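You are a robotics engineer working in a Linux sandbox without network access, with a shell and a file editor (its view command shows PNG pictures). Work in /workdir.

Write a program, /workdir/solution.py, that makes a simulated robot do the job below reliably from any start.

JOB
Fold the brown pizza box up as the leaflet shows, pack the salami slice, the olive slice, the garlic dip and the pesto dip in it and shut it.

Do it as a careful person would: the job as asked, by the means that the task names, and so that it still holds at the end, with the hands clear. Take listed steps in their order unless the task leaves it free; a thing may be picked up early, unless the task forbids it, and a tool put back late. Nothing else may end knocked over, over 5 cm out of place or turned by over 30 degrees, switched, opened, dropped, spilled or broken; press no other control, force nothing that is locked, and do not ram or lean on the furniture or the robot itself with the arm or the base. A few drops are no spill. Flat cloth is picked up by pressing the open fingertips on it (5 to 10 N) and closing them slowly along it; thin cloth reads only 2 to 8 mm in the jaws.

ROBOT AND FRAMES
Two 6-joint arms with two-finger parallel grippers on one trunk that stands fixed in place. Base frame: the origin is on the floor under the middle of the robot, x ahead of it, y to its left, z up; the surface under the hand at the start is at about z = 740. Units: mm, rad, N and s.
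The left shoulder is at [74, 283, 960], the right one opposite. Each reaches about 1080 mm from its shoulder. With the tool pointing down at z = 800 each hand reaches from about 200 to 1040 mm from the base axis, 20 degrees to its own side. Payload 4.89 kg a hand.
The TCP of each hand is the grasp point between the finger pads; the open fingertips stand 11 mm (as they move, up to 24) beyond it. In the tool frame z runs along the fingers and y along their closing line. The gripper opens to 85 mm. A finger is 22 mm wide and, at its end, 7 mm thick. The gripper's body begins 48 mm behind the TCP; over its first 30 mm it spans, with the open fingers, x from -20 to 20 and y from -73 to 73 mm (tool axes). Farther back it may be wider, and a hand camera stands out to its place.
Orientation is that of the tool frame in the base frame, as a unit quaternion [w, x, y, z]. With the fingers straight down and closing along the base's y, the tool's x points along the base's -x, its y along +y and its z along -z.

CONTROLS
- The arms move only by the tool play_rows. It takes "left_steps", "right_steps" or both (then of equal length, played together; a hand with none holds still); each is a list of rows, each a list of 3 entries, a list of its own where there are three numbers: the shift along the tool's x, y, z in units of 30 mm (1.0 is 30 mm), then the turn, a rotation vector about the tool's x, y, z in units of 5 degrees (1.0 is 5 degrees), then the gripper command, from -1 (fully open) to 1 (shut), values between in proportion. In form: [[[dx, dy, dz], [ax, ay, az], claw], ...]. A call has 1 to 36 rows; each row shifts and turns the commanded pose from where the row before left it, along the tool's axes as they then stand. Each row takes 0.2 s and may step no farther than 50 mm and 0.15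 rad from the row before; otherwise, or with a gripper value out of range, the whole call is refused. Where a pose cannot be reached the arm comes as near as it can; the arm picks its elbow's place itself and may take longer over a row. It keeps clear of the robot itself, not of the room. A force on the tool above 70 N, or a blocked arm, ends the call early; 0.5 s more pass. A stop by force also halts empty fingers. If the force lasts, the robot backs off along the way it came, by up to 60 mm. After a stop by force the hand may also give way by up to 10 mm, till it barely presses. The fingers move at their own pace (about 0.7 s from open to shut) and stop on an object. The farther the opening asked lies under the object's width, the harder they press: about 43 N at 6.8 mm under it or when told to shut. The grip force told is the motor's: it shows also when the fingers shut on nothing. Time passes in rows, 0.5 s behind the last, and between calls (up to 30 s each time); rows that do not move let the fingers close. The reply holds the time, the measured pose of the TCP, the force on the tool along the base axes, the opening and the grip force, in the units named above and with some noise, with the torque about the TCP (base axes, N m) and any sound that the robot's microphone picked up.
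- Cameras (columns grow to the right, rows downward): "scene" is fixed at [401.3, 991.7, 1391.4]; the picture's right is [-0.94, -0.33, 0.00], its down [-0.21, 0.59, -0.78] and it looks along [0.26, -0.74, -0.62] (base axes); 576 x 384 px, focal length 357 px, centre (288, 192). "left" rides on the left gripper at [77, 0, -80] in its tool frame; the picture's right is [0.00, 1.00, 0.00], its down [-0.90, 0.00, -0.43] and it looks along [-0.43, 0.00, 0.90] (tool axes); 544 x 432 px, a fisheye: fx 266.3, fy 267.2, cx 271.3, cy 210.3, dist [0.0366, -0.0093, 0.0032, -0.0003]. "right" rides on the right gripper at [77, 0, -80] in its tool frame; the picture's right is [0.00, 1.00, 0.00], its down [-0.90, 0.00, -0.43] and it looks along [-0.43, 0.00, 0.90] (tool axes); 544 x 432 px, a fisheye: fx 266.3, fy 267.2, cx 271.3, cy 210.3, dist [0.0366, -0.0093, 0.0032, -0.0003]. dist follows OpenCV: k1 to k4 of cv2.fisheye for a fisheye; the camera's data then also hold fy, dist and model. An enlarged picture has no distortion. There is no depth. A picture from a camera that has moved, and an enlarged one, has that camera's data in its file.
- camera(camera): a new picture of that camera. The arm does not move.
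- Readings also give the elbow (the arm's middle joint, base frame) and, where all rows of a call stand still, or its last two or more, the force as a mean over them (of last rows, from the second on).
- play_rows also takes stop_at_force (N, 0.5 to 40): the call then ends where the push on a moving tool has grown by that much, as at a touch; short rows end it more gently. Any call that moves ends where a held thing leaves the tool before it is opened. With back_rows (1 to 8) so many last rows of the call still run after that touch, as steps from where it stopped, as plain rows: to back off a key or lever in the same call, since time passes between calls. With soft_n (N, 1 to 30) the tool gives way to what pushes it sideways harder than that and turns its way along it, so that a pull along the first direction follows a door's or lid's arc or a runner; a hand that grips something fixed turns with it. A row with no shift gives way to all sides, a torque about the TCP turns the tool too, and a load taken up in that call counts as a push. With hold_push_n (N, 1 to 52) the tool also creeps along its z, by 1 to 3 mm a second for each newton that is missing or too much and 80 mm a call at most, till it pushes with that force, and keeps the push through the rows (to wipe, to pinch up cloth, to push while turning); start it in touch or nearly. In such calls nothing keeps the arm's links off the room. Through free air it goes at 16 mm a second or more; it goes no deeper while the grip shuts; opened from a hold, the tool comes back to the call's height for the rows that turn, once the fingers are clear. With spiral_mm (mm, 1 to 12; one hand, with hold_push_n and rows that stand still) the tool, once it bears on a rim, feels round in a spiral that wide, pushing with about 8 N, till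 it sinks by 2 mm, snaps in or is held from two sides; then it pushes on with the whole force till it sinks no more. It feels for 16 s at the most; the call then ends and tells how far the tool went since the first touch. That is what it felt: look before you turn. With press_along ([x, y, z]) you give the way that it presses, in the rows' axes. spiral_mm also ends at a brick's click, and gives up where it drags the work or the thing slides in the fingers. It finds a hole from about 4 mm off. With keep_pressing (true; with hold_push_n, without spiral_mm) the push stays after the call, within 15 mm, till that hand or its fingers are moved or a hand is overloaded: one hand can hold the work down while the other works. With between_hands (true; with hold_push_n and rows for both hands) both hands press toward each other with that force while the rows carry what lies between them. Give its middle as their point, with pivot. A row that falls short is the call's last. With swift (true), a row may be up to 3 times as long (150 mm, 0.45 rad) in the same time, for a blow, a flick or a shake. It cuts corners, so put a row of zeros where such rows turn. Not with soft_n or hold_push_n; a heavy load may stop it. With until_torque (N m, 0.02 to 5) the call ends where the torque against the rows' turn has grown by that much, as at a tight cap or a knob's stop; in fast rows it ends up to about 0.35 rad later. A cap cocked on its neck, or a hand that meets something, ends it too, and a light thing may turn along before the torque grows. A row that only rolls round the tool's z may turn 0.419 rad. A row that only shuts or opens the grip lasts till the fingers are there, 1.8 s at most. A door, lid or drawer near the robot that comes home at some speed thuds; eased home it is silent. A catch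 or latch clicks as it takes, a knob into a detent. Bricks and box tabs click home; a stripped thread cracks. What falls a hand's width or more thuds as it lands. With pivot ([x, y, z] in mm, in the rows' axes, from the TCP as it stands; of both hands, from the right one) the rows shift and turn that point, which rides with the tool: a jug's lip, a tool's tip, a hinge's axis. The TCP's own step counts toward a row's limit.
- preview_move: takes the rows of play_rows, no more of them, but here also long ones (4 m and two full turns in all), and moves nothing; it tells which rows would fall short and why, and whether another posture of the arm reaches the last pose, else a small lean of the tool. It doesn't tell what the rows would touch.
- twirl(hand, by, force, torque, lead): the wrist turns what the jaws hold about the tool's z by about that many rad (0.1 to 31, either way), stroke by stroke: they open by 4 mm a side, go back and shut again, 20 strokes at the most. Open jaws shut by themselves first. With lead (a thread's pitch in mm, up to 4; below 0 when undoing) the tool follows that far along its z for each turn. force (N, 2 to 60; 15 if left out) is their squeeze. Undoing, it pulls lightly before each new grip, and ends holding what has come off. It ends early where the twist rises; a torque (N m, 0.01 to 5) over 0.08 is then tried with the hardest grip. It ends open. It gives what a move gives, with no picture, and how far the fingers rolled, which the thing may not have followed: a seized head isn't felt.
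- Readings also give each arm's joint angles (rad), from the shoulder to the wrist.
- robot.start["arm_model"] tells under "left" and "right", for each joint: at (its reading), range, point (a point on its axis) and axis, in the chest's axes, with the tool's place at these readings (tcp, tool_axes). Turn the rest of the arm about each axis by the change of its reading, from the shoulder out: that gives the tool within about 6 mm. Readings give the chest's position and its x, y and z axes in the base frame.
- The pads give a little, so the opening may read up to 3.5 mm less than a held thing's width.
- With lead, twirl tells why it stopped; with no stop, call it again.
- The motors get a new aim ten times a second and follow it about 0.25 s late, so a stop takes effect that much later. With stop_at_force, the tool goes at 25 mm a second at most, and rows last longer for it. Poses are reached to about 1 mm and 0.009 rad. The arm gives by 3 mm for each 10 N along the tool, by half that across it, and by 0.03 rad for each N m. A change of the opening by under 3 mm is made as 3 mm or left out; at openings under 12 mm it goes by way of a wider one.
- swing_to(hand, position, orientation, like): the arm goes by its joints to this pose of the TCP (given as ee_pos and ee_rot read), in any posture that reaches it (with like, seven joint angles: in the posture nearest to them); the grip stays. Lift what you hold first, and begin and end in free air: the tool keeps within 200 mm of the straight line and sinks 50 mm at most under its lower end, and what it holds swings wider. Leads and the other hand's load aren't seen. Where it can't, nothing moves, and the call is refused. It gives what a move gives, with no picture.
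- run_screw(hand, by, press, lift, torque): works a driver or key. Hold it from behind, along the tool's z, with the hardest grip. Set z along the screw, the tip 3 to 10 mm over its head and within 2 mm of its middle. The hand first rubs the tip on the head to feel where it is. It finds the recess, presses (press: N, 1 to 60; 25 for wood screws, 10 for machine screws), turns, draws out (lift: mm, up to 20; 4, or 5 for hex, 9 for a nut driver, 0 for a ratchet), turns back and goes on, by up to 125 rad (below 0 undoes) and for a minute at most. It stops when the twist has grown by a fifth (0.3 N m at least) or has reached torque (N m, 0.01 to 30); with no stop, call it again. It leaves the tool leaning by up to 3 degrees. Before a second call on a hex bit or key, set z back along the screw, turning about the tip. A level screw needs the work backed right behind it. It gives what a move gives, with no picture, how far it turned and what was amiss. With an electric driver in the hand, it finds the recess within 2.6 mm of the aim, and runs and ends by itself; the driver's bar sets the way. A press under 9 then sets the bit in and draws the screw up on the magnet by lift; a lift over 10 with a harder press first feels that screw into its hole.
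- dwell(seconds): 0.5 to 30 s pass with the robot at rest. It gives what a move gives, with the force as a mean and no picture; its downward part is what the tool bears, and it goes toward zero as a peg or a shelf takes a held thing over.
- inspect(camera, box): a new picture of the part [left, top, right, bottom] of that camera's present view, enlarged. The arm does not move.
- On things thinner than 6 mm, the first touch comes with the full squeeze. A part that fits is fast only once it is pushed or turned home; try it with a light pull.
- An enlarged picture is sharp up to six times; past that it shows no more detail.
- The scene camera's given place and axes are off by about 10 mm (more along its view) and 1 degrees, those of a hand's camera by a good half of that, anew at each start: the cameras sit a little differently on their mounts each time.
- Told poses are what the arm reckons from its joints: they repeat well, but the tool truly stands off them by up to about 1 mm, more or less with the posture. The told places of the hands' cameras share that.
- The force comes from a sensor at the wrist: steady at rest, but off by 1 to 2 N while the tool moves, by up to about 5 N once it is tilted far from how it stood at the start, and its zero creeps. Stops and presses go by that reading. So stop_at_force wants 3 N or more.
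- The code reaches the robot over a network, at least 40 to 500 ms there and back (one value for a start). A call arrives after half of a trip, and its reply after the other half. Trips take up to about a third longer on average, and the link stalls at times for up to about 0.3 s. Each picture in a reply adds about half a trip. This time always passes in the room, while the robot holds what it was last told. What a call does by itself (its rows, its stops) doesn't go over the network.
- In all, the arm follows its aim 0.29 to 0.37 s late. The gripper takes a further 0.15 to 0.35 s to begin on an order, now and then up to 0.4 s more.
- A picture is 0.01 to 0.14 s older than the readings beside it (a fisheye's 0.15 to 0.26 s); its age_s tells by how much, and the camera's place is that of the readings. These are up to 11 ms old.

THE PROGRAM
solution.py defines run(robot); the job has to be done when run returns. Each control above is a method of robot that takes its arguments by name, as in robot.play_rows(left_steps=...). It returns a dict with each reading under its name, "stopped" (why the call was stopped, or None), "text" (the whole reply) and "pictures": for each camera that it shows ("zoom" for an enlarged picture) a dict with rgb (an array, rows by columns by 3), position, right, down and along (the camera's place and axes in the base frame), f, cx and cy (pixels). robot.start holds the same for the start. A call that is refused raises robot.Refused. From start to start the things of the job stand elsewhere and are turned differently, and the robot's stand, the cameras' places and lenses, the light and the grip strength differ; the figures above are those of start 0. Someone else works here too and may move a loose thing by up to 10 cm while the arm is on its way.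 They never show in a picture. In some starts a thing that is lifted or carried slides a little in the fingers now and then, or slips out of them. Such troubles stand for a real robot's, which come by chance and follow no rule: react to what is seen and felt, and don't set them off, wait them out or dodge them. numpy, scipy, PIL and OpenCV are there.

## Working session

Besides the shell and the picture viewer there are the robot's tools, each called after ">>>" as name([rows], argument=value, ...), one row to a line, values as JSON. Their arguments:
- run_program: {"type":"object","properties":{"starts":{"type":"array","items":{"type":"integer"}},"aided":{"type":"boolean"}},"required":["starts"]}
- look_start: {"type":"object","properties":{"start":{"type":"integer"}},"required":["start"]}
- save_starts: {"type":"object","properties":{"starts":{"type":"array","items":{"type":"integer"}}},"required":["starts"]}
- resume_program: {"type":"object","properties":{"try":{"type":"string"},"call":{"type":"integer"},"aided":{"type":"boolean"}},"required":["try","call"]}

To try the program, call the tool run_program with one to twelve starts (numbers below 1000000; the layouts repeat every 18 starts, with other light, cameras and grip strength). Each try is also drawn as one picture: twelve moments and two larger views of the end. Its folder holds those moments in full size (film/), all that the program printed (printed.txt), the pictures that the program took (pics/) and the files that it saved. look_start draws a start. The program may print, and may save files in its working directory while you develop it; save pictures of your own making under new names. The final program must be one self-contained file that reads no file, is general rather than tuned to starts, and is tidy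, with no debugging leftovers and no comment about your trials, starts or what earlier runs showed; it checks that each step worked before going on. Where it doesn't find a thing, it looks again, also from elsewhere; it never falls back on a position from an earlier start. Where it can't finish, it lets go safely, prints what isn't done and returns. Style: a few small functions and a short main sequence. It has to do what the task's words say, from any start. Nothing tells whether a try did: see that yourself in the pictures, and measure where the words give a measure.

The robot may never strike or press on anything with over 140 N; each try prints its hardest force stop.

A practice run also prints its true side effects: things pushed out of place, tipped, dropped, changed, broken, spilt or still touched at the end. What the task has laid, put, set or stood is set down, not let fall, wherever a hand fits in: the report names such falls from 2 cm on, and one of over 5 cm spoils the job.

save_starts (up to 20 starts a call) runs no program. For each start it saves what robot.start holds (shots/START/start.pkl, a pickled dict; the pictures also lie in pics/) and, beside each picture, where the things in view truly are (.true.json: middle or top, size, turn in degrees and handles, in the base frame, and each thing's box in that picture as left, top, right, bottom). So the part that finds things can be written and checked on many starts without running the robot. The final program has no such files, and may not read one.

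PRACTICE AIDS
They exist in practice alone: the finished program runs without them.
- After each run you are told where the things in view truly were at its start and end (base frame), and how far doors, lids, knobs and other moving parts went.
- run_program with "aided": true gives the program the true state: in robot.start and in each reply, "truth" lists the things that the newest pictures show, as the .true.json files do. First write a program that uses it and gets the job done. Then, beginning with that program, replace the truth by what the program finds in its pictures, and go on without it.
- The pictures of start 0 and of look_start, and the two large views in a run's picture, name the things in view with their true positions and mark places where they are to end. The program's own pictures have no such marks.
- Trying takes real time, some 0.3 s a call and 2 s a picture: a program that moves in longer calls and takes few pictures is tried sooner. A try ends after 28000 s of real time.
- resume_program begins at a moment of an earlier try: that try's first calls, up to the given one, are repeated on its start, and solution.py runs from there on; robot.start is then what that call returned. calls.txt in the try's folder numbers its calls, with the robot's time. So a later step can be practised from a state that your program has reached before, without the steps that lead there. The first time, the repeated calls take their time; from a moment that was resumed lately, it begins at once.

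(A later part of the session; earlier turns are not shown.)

```bash
cd /workdir && ls && ls src dev && wc -l src/*.py && cat src/a_base.py
```

```text
dev
pics
runs
shots
solution.py
src
start0
dev:
cam.py
exp.py
exp15.py
fake.py
ik.py
k1.py
lib0.py
lib1.py
lib2.py
lib2_039.py
m.png
m2.png
mont.py
r2.py
r3.py
r4.py
r5.py
r6.py
reach.py
sheet.py
sheet_left0.png
sheet_left1.png
sheet_right0.png
sheet_right1.png
sheet_scene0.png
sheet_scene1.png
tab.py

src:
a_base.py
b_truth.py
c_steps.py
exp.py
  195 src/a_base.py
   79 src/b_truth.py
  438 src/c_steps.py
   31 src/exp.py
  743 total
"""Folds the pizza box as its leaflet shows, packs the slices and the dips into it and shuts it.

Lengths are in mm and angles in degrees. Most poses are given in the box's frame: its origin is on
the table under the middle of the base, X points away from the robot, Y toward the lid and Z up.
A pose is (TCP, tool axes, opening of the jaws).
"""
import re

import cv2
import numpy as np
from scipy.optimize import least_squares
from scipy.spatial.transform import Rotation

LEFT, RIGHT = HANDS = 'left', 'right'
NEAR, FAR = FRONT, BACK = -1, 1
TABLE_Z = 740.
OPEN = 85.
DOWN = np.diag([-1., 1., -1.])


class Unfinished(Exception):
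    """A step has not worked and cannot be put right."""


# ---------------------------------------------------------------- geometry

def vec(*values):
    return np.array(values, float)


def sin(angle):
    return np.sin(np.radians(angle))


def cos(angle):
    return np.cos(np.radians(angle))


def rot(axis, angle):
    return Rotation.from_euler(axis, angle, degrees=True).as_matrix()


def tool_axes(x, z):
    return np.column_stack([x, np.cross(z, x), z])


def tip_length(opening):
    """How far the fingertips stand beyond the TCP."""
    return np.sqrt(57 ** 2 - (opening / 2 - 5.2) ** 2) - 32.3


def tips_at(point, axes, opening, finger=0):
    """The pose that puts the middle between the fingertips, or one finger's inner edge, at a point."""
    return point - axes @ vec(0, finger * opening / 2, tip_length(opening)), axes, opening


def moved(pose, x=0, y=0, z=0):
    return pose[0] + vec(x, y, z), pose[1], pose[2]


def drawn_back(pose, distance):
    return pose[0] - pose[1][:, 2] * distance, pose[1], pose[2]


def jaws(pose, opening):
    return pose[0], pose[1], opening


# ---------------------------------------------------------------- the arms

class Bot:
    """The robot, with the poses that its hands were last sent to and what is known of the box."""

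    def __init__(self, robot):
        self.robot, self.last = robot, robot.start
        self.place = np.zeros(3)                        # x, y and yaw of the box
        self.folds = {}                                 # angles of the panels that are not flat
        self.mount = {hand: np.zeros(6) for hand in HANDS}
        self.aim = {hand: self.reading(hand) for hand in HANDS}
        self.gap = {hand: min(OPEN, self.opening(hand)) for hand in HANDS}

    def opening(self, hand):
        return self.last[hand + '_opening']

    def reading(self, hand):
        w, x, y, z = self.last[hand + '_ee_rot']
        return vec(*self.last[hand + '_ee_pos']), Rotation.from_quat([x, y, z, w]).as_matrix()

    def frame(self):
        return vec(*self.place[:2], TABLE_Z), rot('z', self.place[2])

    def to_base(self, pose):
        origin, axes = self.frame()
        return origin + axes @ pose[0], axes @ pose[1], pose[2]

    def to_box(self, pose):
        origin, axes = self.frame()
        return axes.T @ (pose[0] - origin), axes.T @ pose[1], pose[2]

    def pose(self, hand):
        return self.to_box((*self.aim[hand], self.gap[hand]))

    def force(self, hand):
        return self.frame()[1].T @ vec(*self.last[hand + '_contact_force'])

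    def rows(self, hand, poses, step, turn):
        """Cuts a path into rows; each comes with the pose, in the base frame, at which it ends."""
        (p0, r0), w0, rows = self.aim[hand], self.gap[hand], []
        for p1, r1, w1 in map(self.to_base, poses):
            twist = Rotation.from_matrix(r0.T @ r1).as_rotvec()
            n = int(np.ceil(max(1, np.linalg.norm(p1 - p0) / step, np.linalg.norm(twist) / turn)))
            axes = [r0 @ Rotation.from_rotvec(twist * i / n).as_matrix() for i in range(n + 1)]
            for i in range(1, n + 1):
                gap = float(np.clip(w0 + (w1 - w0) * i / n, 0, OPEN))
                row = [(axes[i - 1].T @ (p1 - p0) / n / 30).tolist(),
                       (np.degrees(twist) / n / 5).tolist(), 1 - 2 * gap / OPEN]
                rows.append((row, (p0 + (p1 - p0) * i / n, axes[i], gap)))
            p0, r0, w0 = p1, r1, w1
        return rows

    def play(self, rows, **options):
        """Plays one call of rows for each hand in rows; returns how many were left out by a stop."""
        self.last = self.robot.play_rows(
            **{hand + '_steps': [row for row, _ in rows[hand]] for hand in rows}, **options)
        text, left_out = self.last['text'], 0
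        stop = re.search(r'stopped in row (\d+)', text)
        for hand, steps in rows.items():
            left_out = max(0, len(steps) - int(stop[1]) + 1) if stop else 0
            p, axes, self.gap[hand] = steps[-max(1, left_out)][1]
            self.aim[hand] = self.reading(hand) if 'out of reach' in text else (p, axes)
        if self.last['stopped']:
            self.aim = {hand: self.reading(hand) for hand in HANDS}
            if 'passed its limit' in text or 'blocked' in text:
                raise Unfinished('an arm ran into something')
        return left_out

    def path(self, hand, poses, step=40, turn=.13, **options):
        """Moves a hand through poses. Card that springs off the fingers does not end the move."""
        rows = self.rows(hand, poses, step, turn)
        for first in range(0, len(rows), 36):
            call = rows[first:first + 36]
            left_out = self.play({hand: call}, **options)
            if 'held thing left' in self.last['text']:
                rest = rows[first + len(call) - max(1, left_out):]
                return self.path(hand, [self.to_box(pose) for _, pose in rest], 48, .148, **options)
            if self.last['stopped']:
                return

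    def go(self, hand, *poses):
        """Moves a hand through free air and goes on from where it has truly arrived."""
        self.path(hand, poses)
        (p, axes), (aim_p, aim_axes) = self.reading(hand), self.aim[hand]
        if np.linalg.norm(p - aim_p) > 12:
            raise Unfinished(f'the {hand} hand does not reach far enough')
        askew = Rotation.from_matrix(aim_axes.T @ axes).magnitude() > .01
        self.aim[hand] = p, axes if askew else aim_axes

    def touch(self, hand, depth, force):
        """Lowers a hand until it touches; returns whether it did."""
        self.path(hand, [moved(self.pose(hand), z=-depth)], stop_at_force=force)
        return bool(self.last['stopped'])

    def stay(self, hand, rows, opening=None, **options):
        pose = self.pose(hand)
        self.path(hand, [pose if opening is None else jaws(pose, opening)] * rows, **options)

    def dwell(self, seconds):
        self.last = self.robot.dwell(seconds=seconds)

    def rise(self, hand, height):
        """Takes a hand straight up, off whatever it presses on."""
        self.path(hand, [moved(self.pose(hand), z=40)])
        self.aim[hand] = self.reading(hand)[0], self.aim[hand][1]
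        pose = self.pose(hand)
        self.go(hand, moved(pose, z=max(0, height - pose[0][2])))


def toward(hand):
    return 1 if hand == LEFT else -1


def park(bot, hand):
    bot.rise(hand, 170)
    bot.go(hand, (vec(-80, 230 * toward(hand), 200), *bot.pose(hand)[1:]))


def hold(bot, hand, y, opening):
    """Pins the base to the table with two spread fingertips, leaning away from the other hand."""
    axes = rot('x', -25 * toward(hand)) @ rot('z', -90 * toward(hand)) @ DOWN
    pose = tips_at(vec(0, y, 3), axes, opening)
    bot.go(hand, moved(pose, z=100), moved(pose, z=9))
    if not bot.touch(hand, 20, 5):
        raise Unfinished('the base is not where it was seen')
    bot.stay(hand, 5, hold_push_n=45, keep_pressing=True, press_along=(axes.T @ vec(0, 0, -1)).tolist())
```

```bash
cd /workdir && cat src/b_truth.py
```

```text
import pickle, collections
Food = collections.namedtuple('Food', 'name width squeeze grip_z tip_z round place')
FOODS = (Food('salami slice', 50, 45.5, 9, 4.5, False, (-27, -35)), Food('olive slice', 50, 45.5, 9, 4.5, False, (-27, 38)),
         Food('garlic dip', 44, 39, 24, 12, True, (53, -35)), Food('pesto dip', 44, 39, 24, 12, True, (53, 38)))
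SH={'left side':'LS','right side':'RS','left front ear':'LFE','right front ear':'RFE','left back ear':'LBE','right back ear':'RBE','front wall':'FW','wall top':'WT','inner wall':'IW','back wall':'BW','lid':'LID','left lid wing':'LW','right lid wing':'RW','lid flap':'FL'}
NCALL=[0]; SEEN={}; SHOTS=[]
def log(*a):
    with open('log.txt','a') as f: print(NCALL[0],*a,file=f)
def fmt(v): return '('+' '.join(f'{x:.1f}' for x in v)+')'
def note(bot,*a): log('NOTE',*[round(x,1) if isinstance(x,float) else x for x in a])
_play=Bot.play
def play(self,rows,**o):
    import sys
    NCALL[0]+=1
    try: return _play(self,rows,**o)
    finally:
        f=sys._getframe(1)
        while f.f_code.co_name in ('path','go','touch','stay','rise','under_edge'): f=f.f_back
        h=list(rows)[0]; L=self.last
        e=' '.join(l for l in L['text'].split('\n') if not l.startswith(('time','left_','right_','chest','left joints','right joints')))
        if 'by as much as was asked' in e: e='TOUCH'
        m=self.to_box((*self.reading(h),0))[0]
        log(f.f_code.co_name,h[0],fmt(m),'d',fmt(m-self.pose(h)[0]),'F',fmt(self.force(h)),'op',self.opening(h),'|',fmt(self.force(LEFT if h==RIGHT else RIGHT)),e[:220])
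Bot.play=play
_dwell=Bot.dwell
def dwell(self,s):
    NCALL[0]+=1; _dwell(self,s); log('dwell',fmt(self.force(LEFT)),fmt(self.force(RIGHT)))
Bot.dwell=dwell
def shot(bot,cam,tag):
    NCALL[0]+=1; r=bot.robot.camera(camera=cam)
    T={t['name'].replace('brown pizza box','').strip():t for t in r.get('truth',[])}
    SEEN.update(T)
    SHOTS.append(dict(n=NCALL[0],cam=cam,tag=tag,truth=T,place=bot.place.copy(),tcp={h:bot.reading(h) for h in HANDS},op={h:bot.opening(h) for h in HANDS}))
    pickle.dump(SHOTS,open('shots.pkl','wb'))
    log('T',tag,' '.join(sorted(f"{SH[n]}={t['now']:.0f}" for n,t in T.items() if n in SH and abs(t['now'])>1.5)))
    return T
def true_place(bot,T):
    if '' not in T: log('no box in truth'); return
    M={'':(0,0),'front wall':(0,-96.5),'back wall':(0,96.5),'left side':(-91.5,-0.5),'right side':(91.5,-0.5)}
    yaw=T['']['yaw']
    if abs(T.get('back wall',{'now':9})['now'])<3: M['lid']=(0,146.5); M['lid flap']=(0,329.5)
    A=np.array([M[k] for k in M if k in T],float); P=np.array([T[k].get('pivot',T[k].get('centre'))[:2] for k in M if k in T])
    if len(A)>2:
        a=(A-A.mean(0))@[1,1j]; p=(P-P.mean(0))@[1,1j]; yaw=np.degrees(np.angle((p*a.conj()).sum()))
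    bot.place=vec(*(P.mean(0)-rot('z',yaw)[:2,:2]@A.mean(0)),yaw); log('   at',fmt(bot.place))
def extra_look(bot,hand,tag): shot(bot,hand,tag)
def look(bot,hand,tag='',high=False):
    bot.rise(hand,130) if bot.pose(hand)[0][2]<100 else None
    if high: p=vec(35,110,300)
    else: p=vec(10,150,220) if hand==LEFT else vec(10,-140,200)
    q=bot.pose(hand)
    way=[(vec(*q[0][:2],max(q[0][2],p[2]-30)),q[1],q[2])] if high else []
    bot.go(hand,*way,(p,DOWN,OPEN)); true_place(bot,shot(bot,hand,tag))
def find_blank(bot):
    bot.go(LEFT,(vec(-10,90,260),rot('z',-bot.place[2])@DOWN,OPEN)); true_place(bot,shot(bot,LEFT,'blank'))
LAY=[(662,275,500),(809,128,650),(755,115,600),(716,199,550),(730,234,550),(804,150,650),(700,134,550),(743,178,600),(774,219,600),(826,96,650),(634,182,500),(745,134,600),(814,304,650),(695,210,550),(681,118,550),(813,68,650),(747,289,550),(636,145,500)]
def survey(bot):
    T={t['name'].replace('brown pizza box','').strip():t for t in bot.robot.start['truth']}; SEEN.update(T)
    true_place(bot,T); edge=min(LAY,key=lambda l:np.hypot(*(bot.place[:2]-l[:2])))[2]
    find_blank(bot)
    s,o=[vec(*SEEN[k]['centre'][:2]) for k in ('salami slice','olive slice')]
    u=(o-s)/np.linalg.norm(o-s); v=vec(-u[1],u[0]); c=s+u*93
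    P=np.array([c+u*a+v*b for a in np.linspace(-135,135,28) for b in np.linspace(-62,62,13)])
    lim=P[np.abs(P[:,0]-edge-105)<125][:,1]; lim=lim.max() if len(lim) else -200
    log('edge',edge,'limit',lim)
    return edge,lim
def calibrate(bot):
    for hand,y,rolls in ((LEFT,110,(90,0,-90)),(RIGHT,-110,(-90,0,90))):
        park(bot,LEFT if hand==RIGHT else RIGHT)
        for r in rolls:
            bot.go(hand,(vec(0,y,220),rot('z',r)@DOWN,OPEN)); true_place(bot,shot(bot,hand,f'cal{r}'))
def find_food(bot,food):
    s,o=[vec(*SEEN[k]['centre'][:2]) for k in ('salami slice','pesto dip')]
    if not hasattr(bot,'board'): bot.board=(s+o)/2
    bot.go(RIGHT,bot.to_box((vec(*(bot.board-[10,0]),TABLE_Z+190),rot('y',-12)@DOWN,OPEN)))
    T=shot(bot,RIGHT,'food'); t=T[food.name]
    log('food',t['centre'],t['yaw'],t['tilt'])
    return vec(*t['centre'][:2],t['foot_top_z'][0]),t['yaw']
```

```bash
cd /workdir && cat src/c_steps.py
```

```text
# ---------------------------------------------------------------- placing the blank

def drag(bot, goal):
    """Slides the flat blank toward a place with one fingertip of each hand."""
    poses = {LEFT: tips_at(vec(-30, 200, 3), rot('z', -90) @ DOWN, 0),
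             RIGHT: tips_at(vec(-60, -130, 3), rot('z', 10) @ rot('y', -25) @ DOWN, 0)}
    for hand in HANDS:
        bot.go(hand, moved(poses[hand], z=80), moved(poses[hand], z=10))
        bot.touch(hand, 20, 4)
    rows = {}
    for hand in HANDS:
        way = carried(bot, moved(bot.pose(hand), z=-4), goal, np.r_[0, 0, np.linspace(0, 1, 14), 1])
        rows[hand] = bot.rows(hand, way + [moved(way[-1], z=z) for z in (10, 40, 80, 120)], 50, .15)
    bot.play(rows)
    bot.place = goal.copy()


def carried(bot, pose, goal, shares):
    """The poses of a hand that rides on the box while the box goes to the goal."""
    shift, turn = rot('z', -bot.place[2]) @ vec(*(goal - bot.place)[:2], 0), goal[2] - bot.place[2]
    return [(rot('z', turn * s) @ pose[0] + shift * s, rot('z', turn * s) @ pose[1], pose[2]) for s in shares]


def place_blank(bot):
    """Brings the blank square to the table's edge, where both hands reach all round it."""
    edge, limit = survey(bot)
    goal = vec(edge + 105, max(limit + 238, 140), 0)
    for _ in range(5):
        miss = np.abs(goal - bot.place)
        if miss[:2].max() < 5 and miss[2] < 1.5:
            return
        drag(bot, vec(goal[0], max(goal[1], bot.place[1]), 0) if miss[2] > 8 else goal)
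        find_blank(bot)
    raise Unfinished('the blank could not be brought within reach')


# ---------------------------------------------------------------- folding the tray

def under_edge(bot, hand, pose_at):
    """Sets an open finger on the table beside a flat edge; returns the fingertip's height there."""
    pose = pose_at(0)
    bot.go(hand, moved(pose, z=80), moved(pose, z=7))
    bot.touch(hand, 9, 3)
    return bot.pose(hand)[0][2] - pose[0][2] - 1.5


def fold_side(bot, side):
    """Pushes on the edge of a side until it rises, and bends it over until the crease has set."""
    axes = rot('y', 4 * side) @ rot('z', -90) @ DOWN

    def at(angle, radius, z=0):
        return tips_at(vec(side * (91.5 + radius * cos(angle)), 15, radius * sin(angle) + z), axes, OPEN, side)

    floor = under_edge(bot, LEFT, lambda z: at(0, 53, z))
    angles = 3, 7, 12, 18, 25, 32, *range(40, 141, 10), 147
    bot.path(LEFT, [at(0, radius, floor) for radius in (49, 46, 43, 42.5)]
             + [at(a, np.interp(a, [30, 60, 90], [42.5, 42, 40])) for a in angles])
    bot.dwell(12)
    bot.path(LEFT, [at(a, 41) for a in (130, 110, 90, 70)] + [at(70, 41, 60)])


def fold_ear(bot, hand, side, end):
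    """Sweeps an ear of a standing side inward with the shut fingers."""
    axes = rot('x', 35 if (side, end) == (FAR, FRONT) else 0) @ DOWN

    def at(angle):
        outward, along = vec(side * cos(angle), end * sin(angle), 0), vec(-side * sin(angle), end * cos(angle), 0)
        thickness = np.abs(outward @ axes[:, :2]) @ [11, 7] + 1.5
        return tips_at(vec(side * 92.5, end * 93.3, 10) + 42 * along + thickness * outward, axes, 0)

    bot.go(hand, moved(at(-22), z=65))
    bot.path(hand, [at(a) for a in (-22, *range(-10, 141, 10), 142)])
    bot.dwell(12)
    bot.path(hand, [at(a) for a in range(127, 55, -15)] + [moved(at(60), z=70)])


def outer_tip(y, z, tilt, opening=OPEN, end=FRONT):
    """The pose with the tip of the finger that is nearer that end of the blank at (y, z)."""
    return tips_at(vec(0, y, z), rot('x', -end * tilt) @ DOWN, opening, end)


def astride(z, opening):
    """The pose with one finger on either side of the front wall."""
    return tips_at(vec(0, -93, z), DOWN, opening)


def crease_wall_top(bot):
    """Lifts the front panel by its edge and pushes on, so that it buckles at the top of the wall."""
    def at(angle):
        radius = 104 - np.interp(angle, [3, 8, 17, 25], [5.5, 4.5, 4, 6])
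        tilt = np.interp(angle, [1.5, 5, 12, 20], [4, 12, 30, 45])
        return outer_tip(-96.5 - radius * cos(angle), radius * sin(angle) - .5, tilt)

    floor = under_edge(bot, RIGHT, lambda z: outer_tip(-206, z, 4))
    bot.path(RIGHT, [outer_tip(y, floor, 4) for y in (-201, -198, -195.5, -195)]
             + [at(a) for a in (1.5, 3, 5, 8, 11, 14, 17, 20, 22.5)]
             + [outer_tip(*p) for p in ((-185, 40.5, 45), (-180, 42, 45), (-174, 43, 45), (-166, 43, 38),
                                        (-156, 43, 28), (-144, 43, 18), (-130, 40, 10))], turn=.07)
    bot.path(RIGHT, [outer_tip(-146, 35, 6), outer_tip(-153, 20, 4)]
             + [outer_tip(y, floor, 4) for y in (-153, -147, -143.5, -142.5)], step=10)


def standing(angle):
    """The pose with the right hand's outer finger behind the front wall as that rises."""
    radius = np.interp(angle, [40, 90], [46, 38])
    y = -96.5 - radius * cos(angle) - np.interp(angle, [40, 90], [0, 2])
    return outer_tip(y, radius * sin(angle), np.interp(angle, [30, 90], [4, 30]))


def roll_wall(bot, first):
    """Stands the front wall up, rolls the inner wall over the ears and pinches until its tabs are in."""
    bot.path(RIGHT, [standing(a) for a in (3, 7, 12, 18, 25, 32, 40, 50, 60, 70, 80, 90) if a >= first]
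             + [outer_tip(-99, 37, 66)])
    rolling = (37, 64, 45), (36, 45, 37), (36, 27, 31), (35, 4, 27), (26, 0, 24)
    bot.path(RIGHT, [outer_tip(-99, *p) for p in rolling], step=2.5, turn=.05)
    for _ in range(4):
        bot.path(RIGHT, [outer_tip(-99, 13, 0, 23)] * 2, step=2.5)
        bot.path(RIGHT, [outer_tip(-99, 17, 0, 13)], step=1.2)
        bot.path(RIGHT, [astride(17, 0)] * 14)
        note(bot, 'pinch', bot.opening(RIGHT))
        if bot.opening(RIGHT) < 10.8:
            break
    bot.dwell(4)
    bot.path(RIGHT, [astride(17, 40)] * 4 + [astride(75, 40)])


def seat_front(bot):
    """Presses on the top of the front wall so that its tabs sit in their slots; returns its height."""
    pose = tips_at(vec(0, -90, 60), rot('x', 5) @ rot('z', -90) @ DOWN, 0)
    bot.go(RIGHT, moved(pose, z=20), pose)
    bot.touch(RIGHT, 15, 4)
    bot.stay(RIGHT, 10, hold_push_n=45)
    height = 60 + bot.to_box((*bot.reading(RIGHT), 0))[0][2] - pose[0][2]
    note(bot, 'seat', height)
    bot.rise(RIGHT, 120)
    return height


def turn_tray(bot, goal):
    """Takes the tray by its front wall and slides it to the goal."""
    bot.go(RIGHT, astride(80, 36))
    bot.path(RIGHT, [astride(28, opening) for opening in (36, 25, 15, 3, 3, 3)])
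    note(bot, 'wall', bot.opening(RIGHT))
    way = carried(bot, bot.pose(RIGHT), goal, np.linspace(0, 1, 9))
    bot.path(RIGHT, way + [jaws(way[-1], 36)] * 4 + [jaws(moved(way[-1], z=70), 36)])
    bot.place = goal.copy()


# ---------------------------------------------------------------- folding the lid

def raise_lid(bot):
    """Gets a finger under the flap where that overhangs the table and lifts lid and back wall as one plate."""
    def at(angle, radius=None):
        radius = radius or np.interp(angle, [14, 30], [263, 251.5])
        tilt = np.interp(angle, [0, 8, 30, 98], [35, 45, 45, -3])
        y, z = 96.5 + radius * cos(angle) + 1.5 * sin(angle), radius * sin(angle) - .5
        return moved(outer_tip(y, z, tilt, end=BACK), x=-45)

    bot.go(LEFT, moved(at(-3, 283), z=120), moved(at(-3, 283), z=40))
    bot.path(LEFT, [at(-3, 283)] + [at(a) for a in (-3, -1, 1, 3, 5, 8, 11, 14, *range(20, 99, 6))], step=30)
    bot.dwell(12)
    bot.path(LEFT, [at(a) for a in (90, 80, 70, 60, 50, 44)]
             + [moved(outer_tip(327, 222, 35, end=BACK), x=-45), outer_tip(330, 330, 20, end=BACK)])


def lid_axes(angle):
    """The directions up the raised lid and out of its inner face."""
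    return vec(0, cos(angle), sin(angle)), vec(0, -sin(angle), cos(angle))


def fold_wing(bot, side):
    """Turns a wing up between the fingers, then pinches it against the lid until the crease has set."""
    def at(lid, angle, reach, opening, slant):
        up, inward = lid_axes(lid)
        out = vec(side, 0, 0) * cos(angle) + inward * sin(angle)
        axes = tool_axes(side * (up * sin(slant) - out * cos(slant)), -up * cos(slant) - out * sin(slant))
        return tips_at(vec(side * 87, 96.5, 1.5) + 195.5 * up + reach * out, axes, opening)

    def fork(angle, opening=0):
        return at(40, angle, 30, opening, 25)

    def pinch(angle, wider=0, out=0):
        half = (180 - angle) / 2
        return at(43, -half, 10 + out - 27 * cos(half), 54 * sin(half) + 3 / cos(half) + wider, 30)

    bot.go(LEFT, (vec(0, 380, 290), rot('x', -45) @ rot('z', -90) @ DOWN, 70),
           drawn_back(fork(0, 70), 90), drawn_back(fork(0, 70), 45))
    bot.path(LEFT, [fork(0, opening) for opening in (70, 55, 40, 25, 10, 0, 0, 0)])
    note(bot, 'fork', bot.opening(LEFT))
    bot.path(LEFT, [fork(a) for a in np.r_[5:121:7.5, 125]])
    bot.dwell(6)
    bot.path(LEFT, [fork(a) for a in np.r_[118:65:-7.5]] + [fork(68, 30)] * 3 + [drawn_back(fork(68, 30), 55)])
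    bot.path(LEFT, [drawn_back(pinch(67, 16, 40), 55), pinch(67, 16, 40)])
    bot.path(LEFT, [pinch(67, 12, 6), pinch(67)], step=6)
    bot.path(LEFT, [pinch(a) for a in np.r_[75:121:7.5, 127:163:7, [163] * 4]])
    bot.dwell(12)
    bot.path(LEFT, [pinch(a) for a in range(153, 85, -12)] + [pinch(90, 12, 35), drawn_back(pinch(90, 12, 35), 60)])


def fold_flap(bot):
    """Turns the flap up between the fingers until the crease has set."""
    up, inward = lid_axes(40)

    def fork(angle, opening=0):
        out, near = up * cos(angle) + inward * sin(angle), vec(NEAR, 0, 0)
        axes = tool_axes(near * cos(35) - out * sin(35), -out * cos(35) - near * sin(35))
        return tips_at(vec(0, 96.5, 1.5) + 233 * up + 17 * out, axes, opening)

    bot.go(LEFT, drawn_back(fork(0, 70), 110), drawn_back(fork(0, 70), 50))
    bot.path(LEFT, [fork(0, opening) for opening in (70, 55, 40, 25, 10, 0, 0, 0)])
    note(bot, 'fork', bot.opening(LEFT))
    bot.path(LEFT, [fork(a) for a in np.r_[5:113:7, 113]])
    bot.dwell(10)
    bot.path(LEFT, [fork(a) for a in np.r_[106:64:-7]] + [fork(65, 30)] * 3 + [drawn_back(fork(65, 30), 70)])


# ---------------------------------------------------------------- packing

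def within_reach(pose):
    """Whether the right arm gets to a pose in the base frame with its elbow still a little bent."""
    return np.linalg.norm((pose[0] - 255 * pose[1][:, 2])[:2] - [60, -420]) < 905


def grasp(food, foot, heading, lean):
    """The pose in which the right hand holds a thing that stands on the point foot."""
    axes = rot('z', heading) @ rot('y', -lean) @ DOWN
    beyond = (food.grip_z - food.tip_z) / cos(lean)
    return tips_at(foot + vec(0, 0, food.grip_z) + axes[:, 2] * beyond, axes, food.width)


def plan_grasp(bot, food, foot, yaw):
    """A heading and a lean of the hand that serve both to take a thing and to set it down."""
    bearing = np.degrees(np.arctan2(foot[1] + 420, foot[0] - 60))
    headings = [bearing] if food.round else sorted(((yaw + k - bearing + 180) % 360 - 180 + bearing for k in (0, 180)),
                                                    key=lambda heading: abs(heading - bearing))
    for lean in 15, 20, 24, 28:
        for heading in headings:
            if (within_reach(grasp(food, foot, heading, lean))
                    and within_reach(bot.to_base(grasp(food, vec(*food.place, 3), 0, lean)))):
                return heading, lean
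    return None


def pull_closer(bot, foot, yaw):
    """Lays two fingertips lightly on a slice that lies too far out and slides it sideways toward the robot."""
    heading = (yaw + 180) % 180 - 90
    out = vec(cos(heading), sin(heading), 0)
    pose = bot.to_box(tips_at(foot + 10 * out + vec(0, 0, 21), rot('z', heading) @ rot('y', -28) @ DOWN, 30))
    bot.go(RIGHT, moved(pose, z=70), moved(pose, z=14))
    bot.touch(RIGHT, 20, 3)
    start, axes, gap = bot.to_base(bot.pose(RIGHT))
    bot.path(RIGHT, [bot.to_box((start - 85 * out, axes, gap))], step=6)
    bot.rise(RIGHT, 120)


def take(bot, food):
    """Picks a thing up; returns the lean of the hand, or None where it has not got hold of it."""
    foot, yaw = find_food(bot, food)
    plan = plan_grasp(bot, food, foot, yaw)
    if plan is None:
        return pull_closer(bot, foot, yaw)
    pose = jaws(bot.to_box(grasp(food, foot, *plan)), food.width + 16)
    bot.go(RIGHT, moved(pose, z=110), moved(pose, z=70))
    extra_look(bot, RIGHT, 'hover')
    bot.go(RIGHT, moved(pose, z=30))
    extra_look(bot, RIGHT, 'low')
    if np.linalg.norm(vec(*SEEN[food.name]['centre'][:2]) - foot[:2]) > 4 or bot.touch(RIGHT, 30, 4):
        return bot.rise(RIGHT, 120)
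    bot.path(RIGHT, [jaws(pose, food.width + 4)] * 3 + [jaws(pose, food.squeeze)] * 4)
    note(bot, 'grip', bot.opening(RIGHT), bot.last['right_grasp_force'])
    pose = jaws(pose, food.squeeze)
    bot.path(RIGHT, [moved(pose, z=15), moved(pose, z=52)], step=15)
    extra_look(bot, RIGHT, 'lifted')
    if SEEN[food.name]['centre'][2] < 790:
        return bot.rise(RIGHT, 120)
    return plan[1]


def pack_one(bot, food):
    """Takes one thing from the board and sets it down at its place in the box."""
    for _ in range(5):
        lean = take(bot, food)
        if lean:
            break
    else:
        raise Unfinished(f'the {food.name} could not be picked up')
    pose = jaws(grasp(food, vec(*food.place, 3), 0, lean), food.squeeze)
    bot.path(RIGHT, [moved(pose, z=59)], step=25)
    note(bot, 'carried', bot.opening(RIGHT), bot.last['right_grasp_force'])
    extra_look(bot, RIGHT, 'over')
    extra_look(bot, LEFT, 'watch')
    bot.path(RIGHT, [moved(pose, z=6)], step=20)
    bot.touch(RIGHT, 7, 3)
    bot.stay(RIGHT, 4, food.width + 7)
    bot.rise(RIGHT, 130)


def pack(bot):
    bot.go(LEFT, (vec(35, 250, 330), rot('x', -25) @ DOWN, OPEN))
    order = FOODS
    foot, yaw = find_food(bot, FOODS[0])
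    if plan_grasp(bot, FOODS[0], foot, yaw) is None:
        order = FOODS[1], FOODS[0], *FOODS[2:]
    for food in order:
        pack_one(bot, food)
        bot.go(RIGHT, (vec(0, -30, 170), rot('y', -15) @ DOWN, OPEN))
        extra_look(bot, RIGHT, 'packed')


# ---------------------------------------------------------------- shutting

def pressing(point, normal, tilt=62, opening=50):
    """The pose with the left hand's inner finger on the outer face of card through a point (y, z)."""
    across, back = vec(cos(tilt), -sin(tilt)), vec(sin(tilt), cos(tilt))
    depth = min((a * across + b * back) @ normal for a, b in ((0, 0), (-6.5, 0), (-13, 6.5)))
    return tips_at(vec(0, *(point + normal * (1.5 - depth))), rot('x', -tilt) @ DOWN, opening, -1)


def behind_lid(angle, distance):
    """Pushes on the lid while it is still in line with the back wall."""
    return pressing(vec(96.5, 1.5) + distance * vec(cos(angle), sin(angle)), vec(sin(angle), -cos(angle)))


def on_lid(slope, distance=36, tilt=62, opening=50):
    """Pushes on the lid while it stands open by slope on the upright back wall."""
    point = vec(96.5, 51.5) + distance * vec(-cos(slope), sin(slope))
    return pressing(point, vec(sin(slope), cos(slope)), tilt, opening)


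def on_lid_and_wall(slope):
    """Pushes on the lid with one finger while the other keeps the back wall upright."""
    tilt, opening = min(62, slope + 17), np.interp(slope, [16, 45], [66, 50])
    for distance in np.arange(34, 80, .25):
        pose = on_lid(slope, distance, tilt, opening)
        if (pose[0] + pose[1] @ vec(0, opening / 2, tip_length(opening)))[1] <= 98:
            break
    return pose


def fence(y, z):
    """The pose with the flanks of the right hand's fingertips at (y, z), facing the front wall."""
    axes = rot('x', 30) @ rot('z', 90) @ DOWN
    return tips_at(vec(0, y, z) + 11 * axes[:, 0], axes, 50)


def tucking(slope, flap, radius=28, wider=0):
    """The pose with the right hand's fingers on lid and flap, bending the flap in to that angle."""
    half, axes = (180 - flap) / 2, rot('x', flap / 2 - slope) @ DOWN
    crease = vec(0, 96.5 - 183 * cos(slope), 51.5 + 183 * sin(slope))
    opening = 2 * (radius * sin(half) + 1.5 * cos(half)) + wider
    return tips_at(crease + axes[:, 2] * (radius * cos(half) - 1.5 * sin(half)), axes, opening)


def shut_lid(bot):
    """The left hand swings the lid over while the right one braces the box and then tucks the flap in."""
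    bot.go(RIGHT, fence(-125, 120), fence(-110, 30))
    bot.path(RIGHT, [fence(-94, 30)], step=4)
    start = behind_lid(26, 215)
    bot.go(LEFT, (vec(0, 400, 300), *start[1:]), drawn_back(start, 60))
    bot.path(LEFT, [behind_lid(a, np.interp(a, [50, 88], [215, 88])) for a in np.arange(26, 89, 3.1)]
             + [on_lid(slope) for slope in range(88, 47, -4)])
    bot.path(LEFT, [on_lid_and_wall(slope) for slope in range(45, 23, -3)])
    extra_look(bot, RIGHT, 'v24')
    bot.path(RIGHT, [fence(-150, 110), drawn_back(tucking(24, 65, wider=14), 55)])
    extra_look(bot, RIGHT, 'v24b')
    bot.path(RIGHT, [drawn_back(tucking(24, 65, wider=14), 10), tucking(22, 65)], step=6)
    bot.path(RIGHT, [tucking(22, flap) for flap in (70, 75, 80, 85, 90, 95, 100, 105, 108, 108, 108)]
             + [tucking(slope, 108) for slope in (20, 18, 16, 14, 12, 10.5, 10.5, 10.5)]
             + [tucking(9, 100, 25), tucking(7, 92, 20), tucking(5, 88, 14)])
    axes = rot('x', 20) @ DOWN
    bot.path(RIGHT, [moved(bot.pose(RIGHT), z=25), tips_at(vec(0, -55, 85), axes, 0)])
    bot.path(RIGHT, [tips_at(vec(0, -55, 54), axes, 0)], step=4)
    note(bot, 'pressed')
    bot.path(LEFT, [moved(bot.pose(LEFT), y=30, z=40), moved(bot.pose(LEFT), y=90, z=190)])
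    bot.path(RIGHT, [moved(bot.pose(RIGHT), y=-30, z=100)])


# ---------------------------------------------------------------- the job

def fold_tray(bot):
    calibrate(bot)
    park(bot, LEFT)
    hold(bot, RIGHT, -35, 30)
    look(bot, LEFT)
    for side in NEAR, FAR:
        fold_side(bot, side)
        look(bot, LEFT, f'side{side}')
    park(bot, LEFT)
    park(bot, RIGHT)
    hold(bot, LEFT, 50, 50)
    look(bot, RIGHT)
    for side in NEAR, FAR:
        fold_ear(bot, RIGHT, side, FRONT)
        look(bot, RIGHT, f'ear{side}')
    crease_wall_top(bot)
    roll_wall(bot, 0)
    look(bot, RIGHT, 'front')
    seat_front(bot)
    look(bot, RIGHT, 'seated')
    bot.rise(LEFT, 170)
    look(bot, LEFT)


def fold_lid(bot):
    x, y, _ = bot.place
    turn_tray(bot, vec(x - 6, max(y - 82, np.interp(x, [605, 755], [170, 135])), np.interp(x, [605, 755], [14, 20])))
    look(bot, LEFT)
    hold(bot, RIGHT, -35, 50)
    look(bot, LEFT)
    for side in NEAR, FAR:
        fold_ear(bot, LEFT, side, BACK)
        look(bot, LEFT, f'bear{side}')
    raise_lid(bot)
    look(bot, LEFT, 'raised', True)
    for side in NEAR, FAR:
        fold_wing(bot, side)
        look(bot, LEFT, f'wing{side}', True)
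    fold_flap(bot)
    look(bot, LEFT, 'flap', True)
    bot.rise(RIGHT, 170)


def run(robot):
    bot = Bot(robot)
    try:
        place_blank(bot)
        fold_tray(bot)
        fold_lid(bot)
        pack(bot)
        park(bot, RIGHT)
        look(bot, LEFT, 'full', True)
        shut_lid(bot)
        park(bot, RIGHT)
        bot.dwell(10)
        look(bot, LEFT, 'shut', True)
    except Unfinished as reason:
        print('Not done:', reason)
```

```bash
cd /workdir; cat dev/cam.py; cat dev/mont.py; ls runs/045_start0 runs/045_start0/pics | head -150
```

```text
import numpy as np, cv2, json
from PIL import Image
def load(base):
    base=base[:-4] if base.endswith('.png') else base
    p=json.load(open(base+'.json'))
    for k in ('position','right','down','along','dist'):
        if k in p: p[k]=np.array(p[k],float)
    p['rgb']=np.array(Image.open(base+'.png').convert('RGB'))
    return p
def proj(pic,P):
    d=np.asarray(P,float)-pic['position']
    x,y,z=d@pic['right'],d@pic['down'],d@pic['along']
    if pic.get('model')=='fisheye':
        r=np.hypot(x,y)+1e-9; th=np.arctan2(r,z); k=pic['dist']
        t=th*(1+k[0]*th**2+k[1]*th**4+k[2]*th**6+k[3]*th**8)
        return np.stack([pic['cx']+pic['f']*t*x/r,pic['cy']+pic['fy']*t*y/r],-1)
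    return np.stack([pic['cx']+pic['f']*x/z,pic['cy']+pic['f']*y/z],-1)
def plan(pic,o,u,v,nu,nv):
    U,V=np.meshgrid(np.arange(nu),np.arange(nv))
    P=np.asarray(o)+U[...,None]*np.asarray(u)+V[...,None]*np.asarray(v)
    m=proj(pic,P).astype(np.float32)
    return cv2.remap(pic['rgb'],m[...,0],m[...,1],cv2.INTER_CUBIC)
import sys
from PIL import Image
def mont(out,files,cols,scale=1.0):
    ims=[Image.open(f).convert('RGB') for f in files]
    ims=[i.resize((int(i.width*scale),int(i.height*scale)),Image.LANCZOS) for i in ims]
    w=max(i.width for i in ims);h=max(i.height for i in ims)
    rows=(len(ims)+cols-1)//cols
    M=Image.new('RGB',(w*cols,h*rows))
    for k,i in enumerate(ims): M.paste(i,((k%cols)*w,(k//cols)*h))
    M.save(out)
if __name__=='__main__': mont(sys.argv[1],sys.argv[4:],int(sys.argv[2]),float(sys.argv[3]))
runs/045_start0:
calls.txt
film
film.png
log.txt
pics
printed.txt
shots.pkl
solution.py

runs/045_start0/pics:
000_left.json
000_left.png
000_right.json
000_right.png
000_scene.json
000_scene.png
002_left.json
002_left.png
011_left.json
011_left.png
020_left.json
020_left.png
026_left.json
026_left.png
029_left.json
029_left.png
031_left.json
031_left.png
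038_right.json
038_right.png
040_right.json
040_right.png
043_right.json
043_right.png
053_left.json
053_left.png
064_left.json
064_left.png
073_left.json
073_left.png
088_right.json
088_right.png
096_right.json
096_right.png
104_right.json
104_right.png
122_right.json
122_right.png
130_right.json
130_right.png
135_left.json
135_left.png
141_left.json
141_left.png
147_left.json
147_left.png
154_left.json
154_left.png
161_left.json
161_left.png
168_left.json
168_left.png
182_left.json
182_left.png
197_left.json
197_left.png
205_left.json
205_left.png
211_right.json
211_right.png
213_right.json
213_right.png
215_right.json
215_right.png
217_right.json
217_right.png
222_right.json
222_right.png
224_right.json
224_right.png
225_left.json
225_left.png
232_right.json
232_right.png
234_right.json
234_right.png
236_right.json
236_right.png
238_right.json
238_right.png
243_right.json
243_right.png
245_right.json
245_right.png
246_left.json
246_left.png
253_right.json
253_right.png
255_right.json
255_right.png
257_right.json
257_right.png
259_right.json
259_right.png
263_right.json
263_right.png
265_right.json
265_right.png
266_left.json
266_left.png
274_right.json
274_right.png
276_right.json
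276_right.png
278_right.json
278_right.png
280_right.json
280_right.png
284_right.json
284_right.png
286_right.json
286_right.png
287_left.json
287_left.png
294_right.json
294_right.png
300_left.json
300_left.png
306_right.json
306_right.png
308_right.json
308_right.png
321_left.json
321_left.png
```

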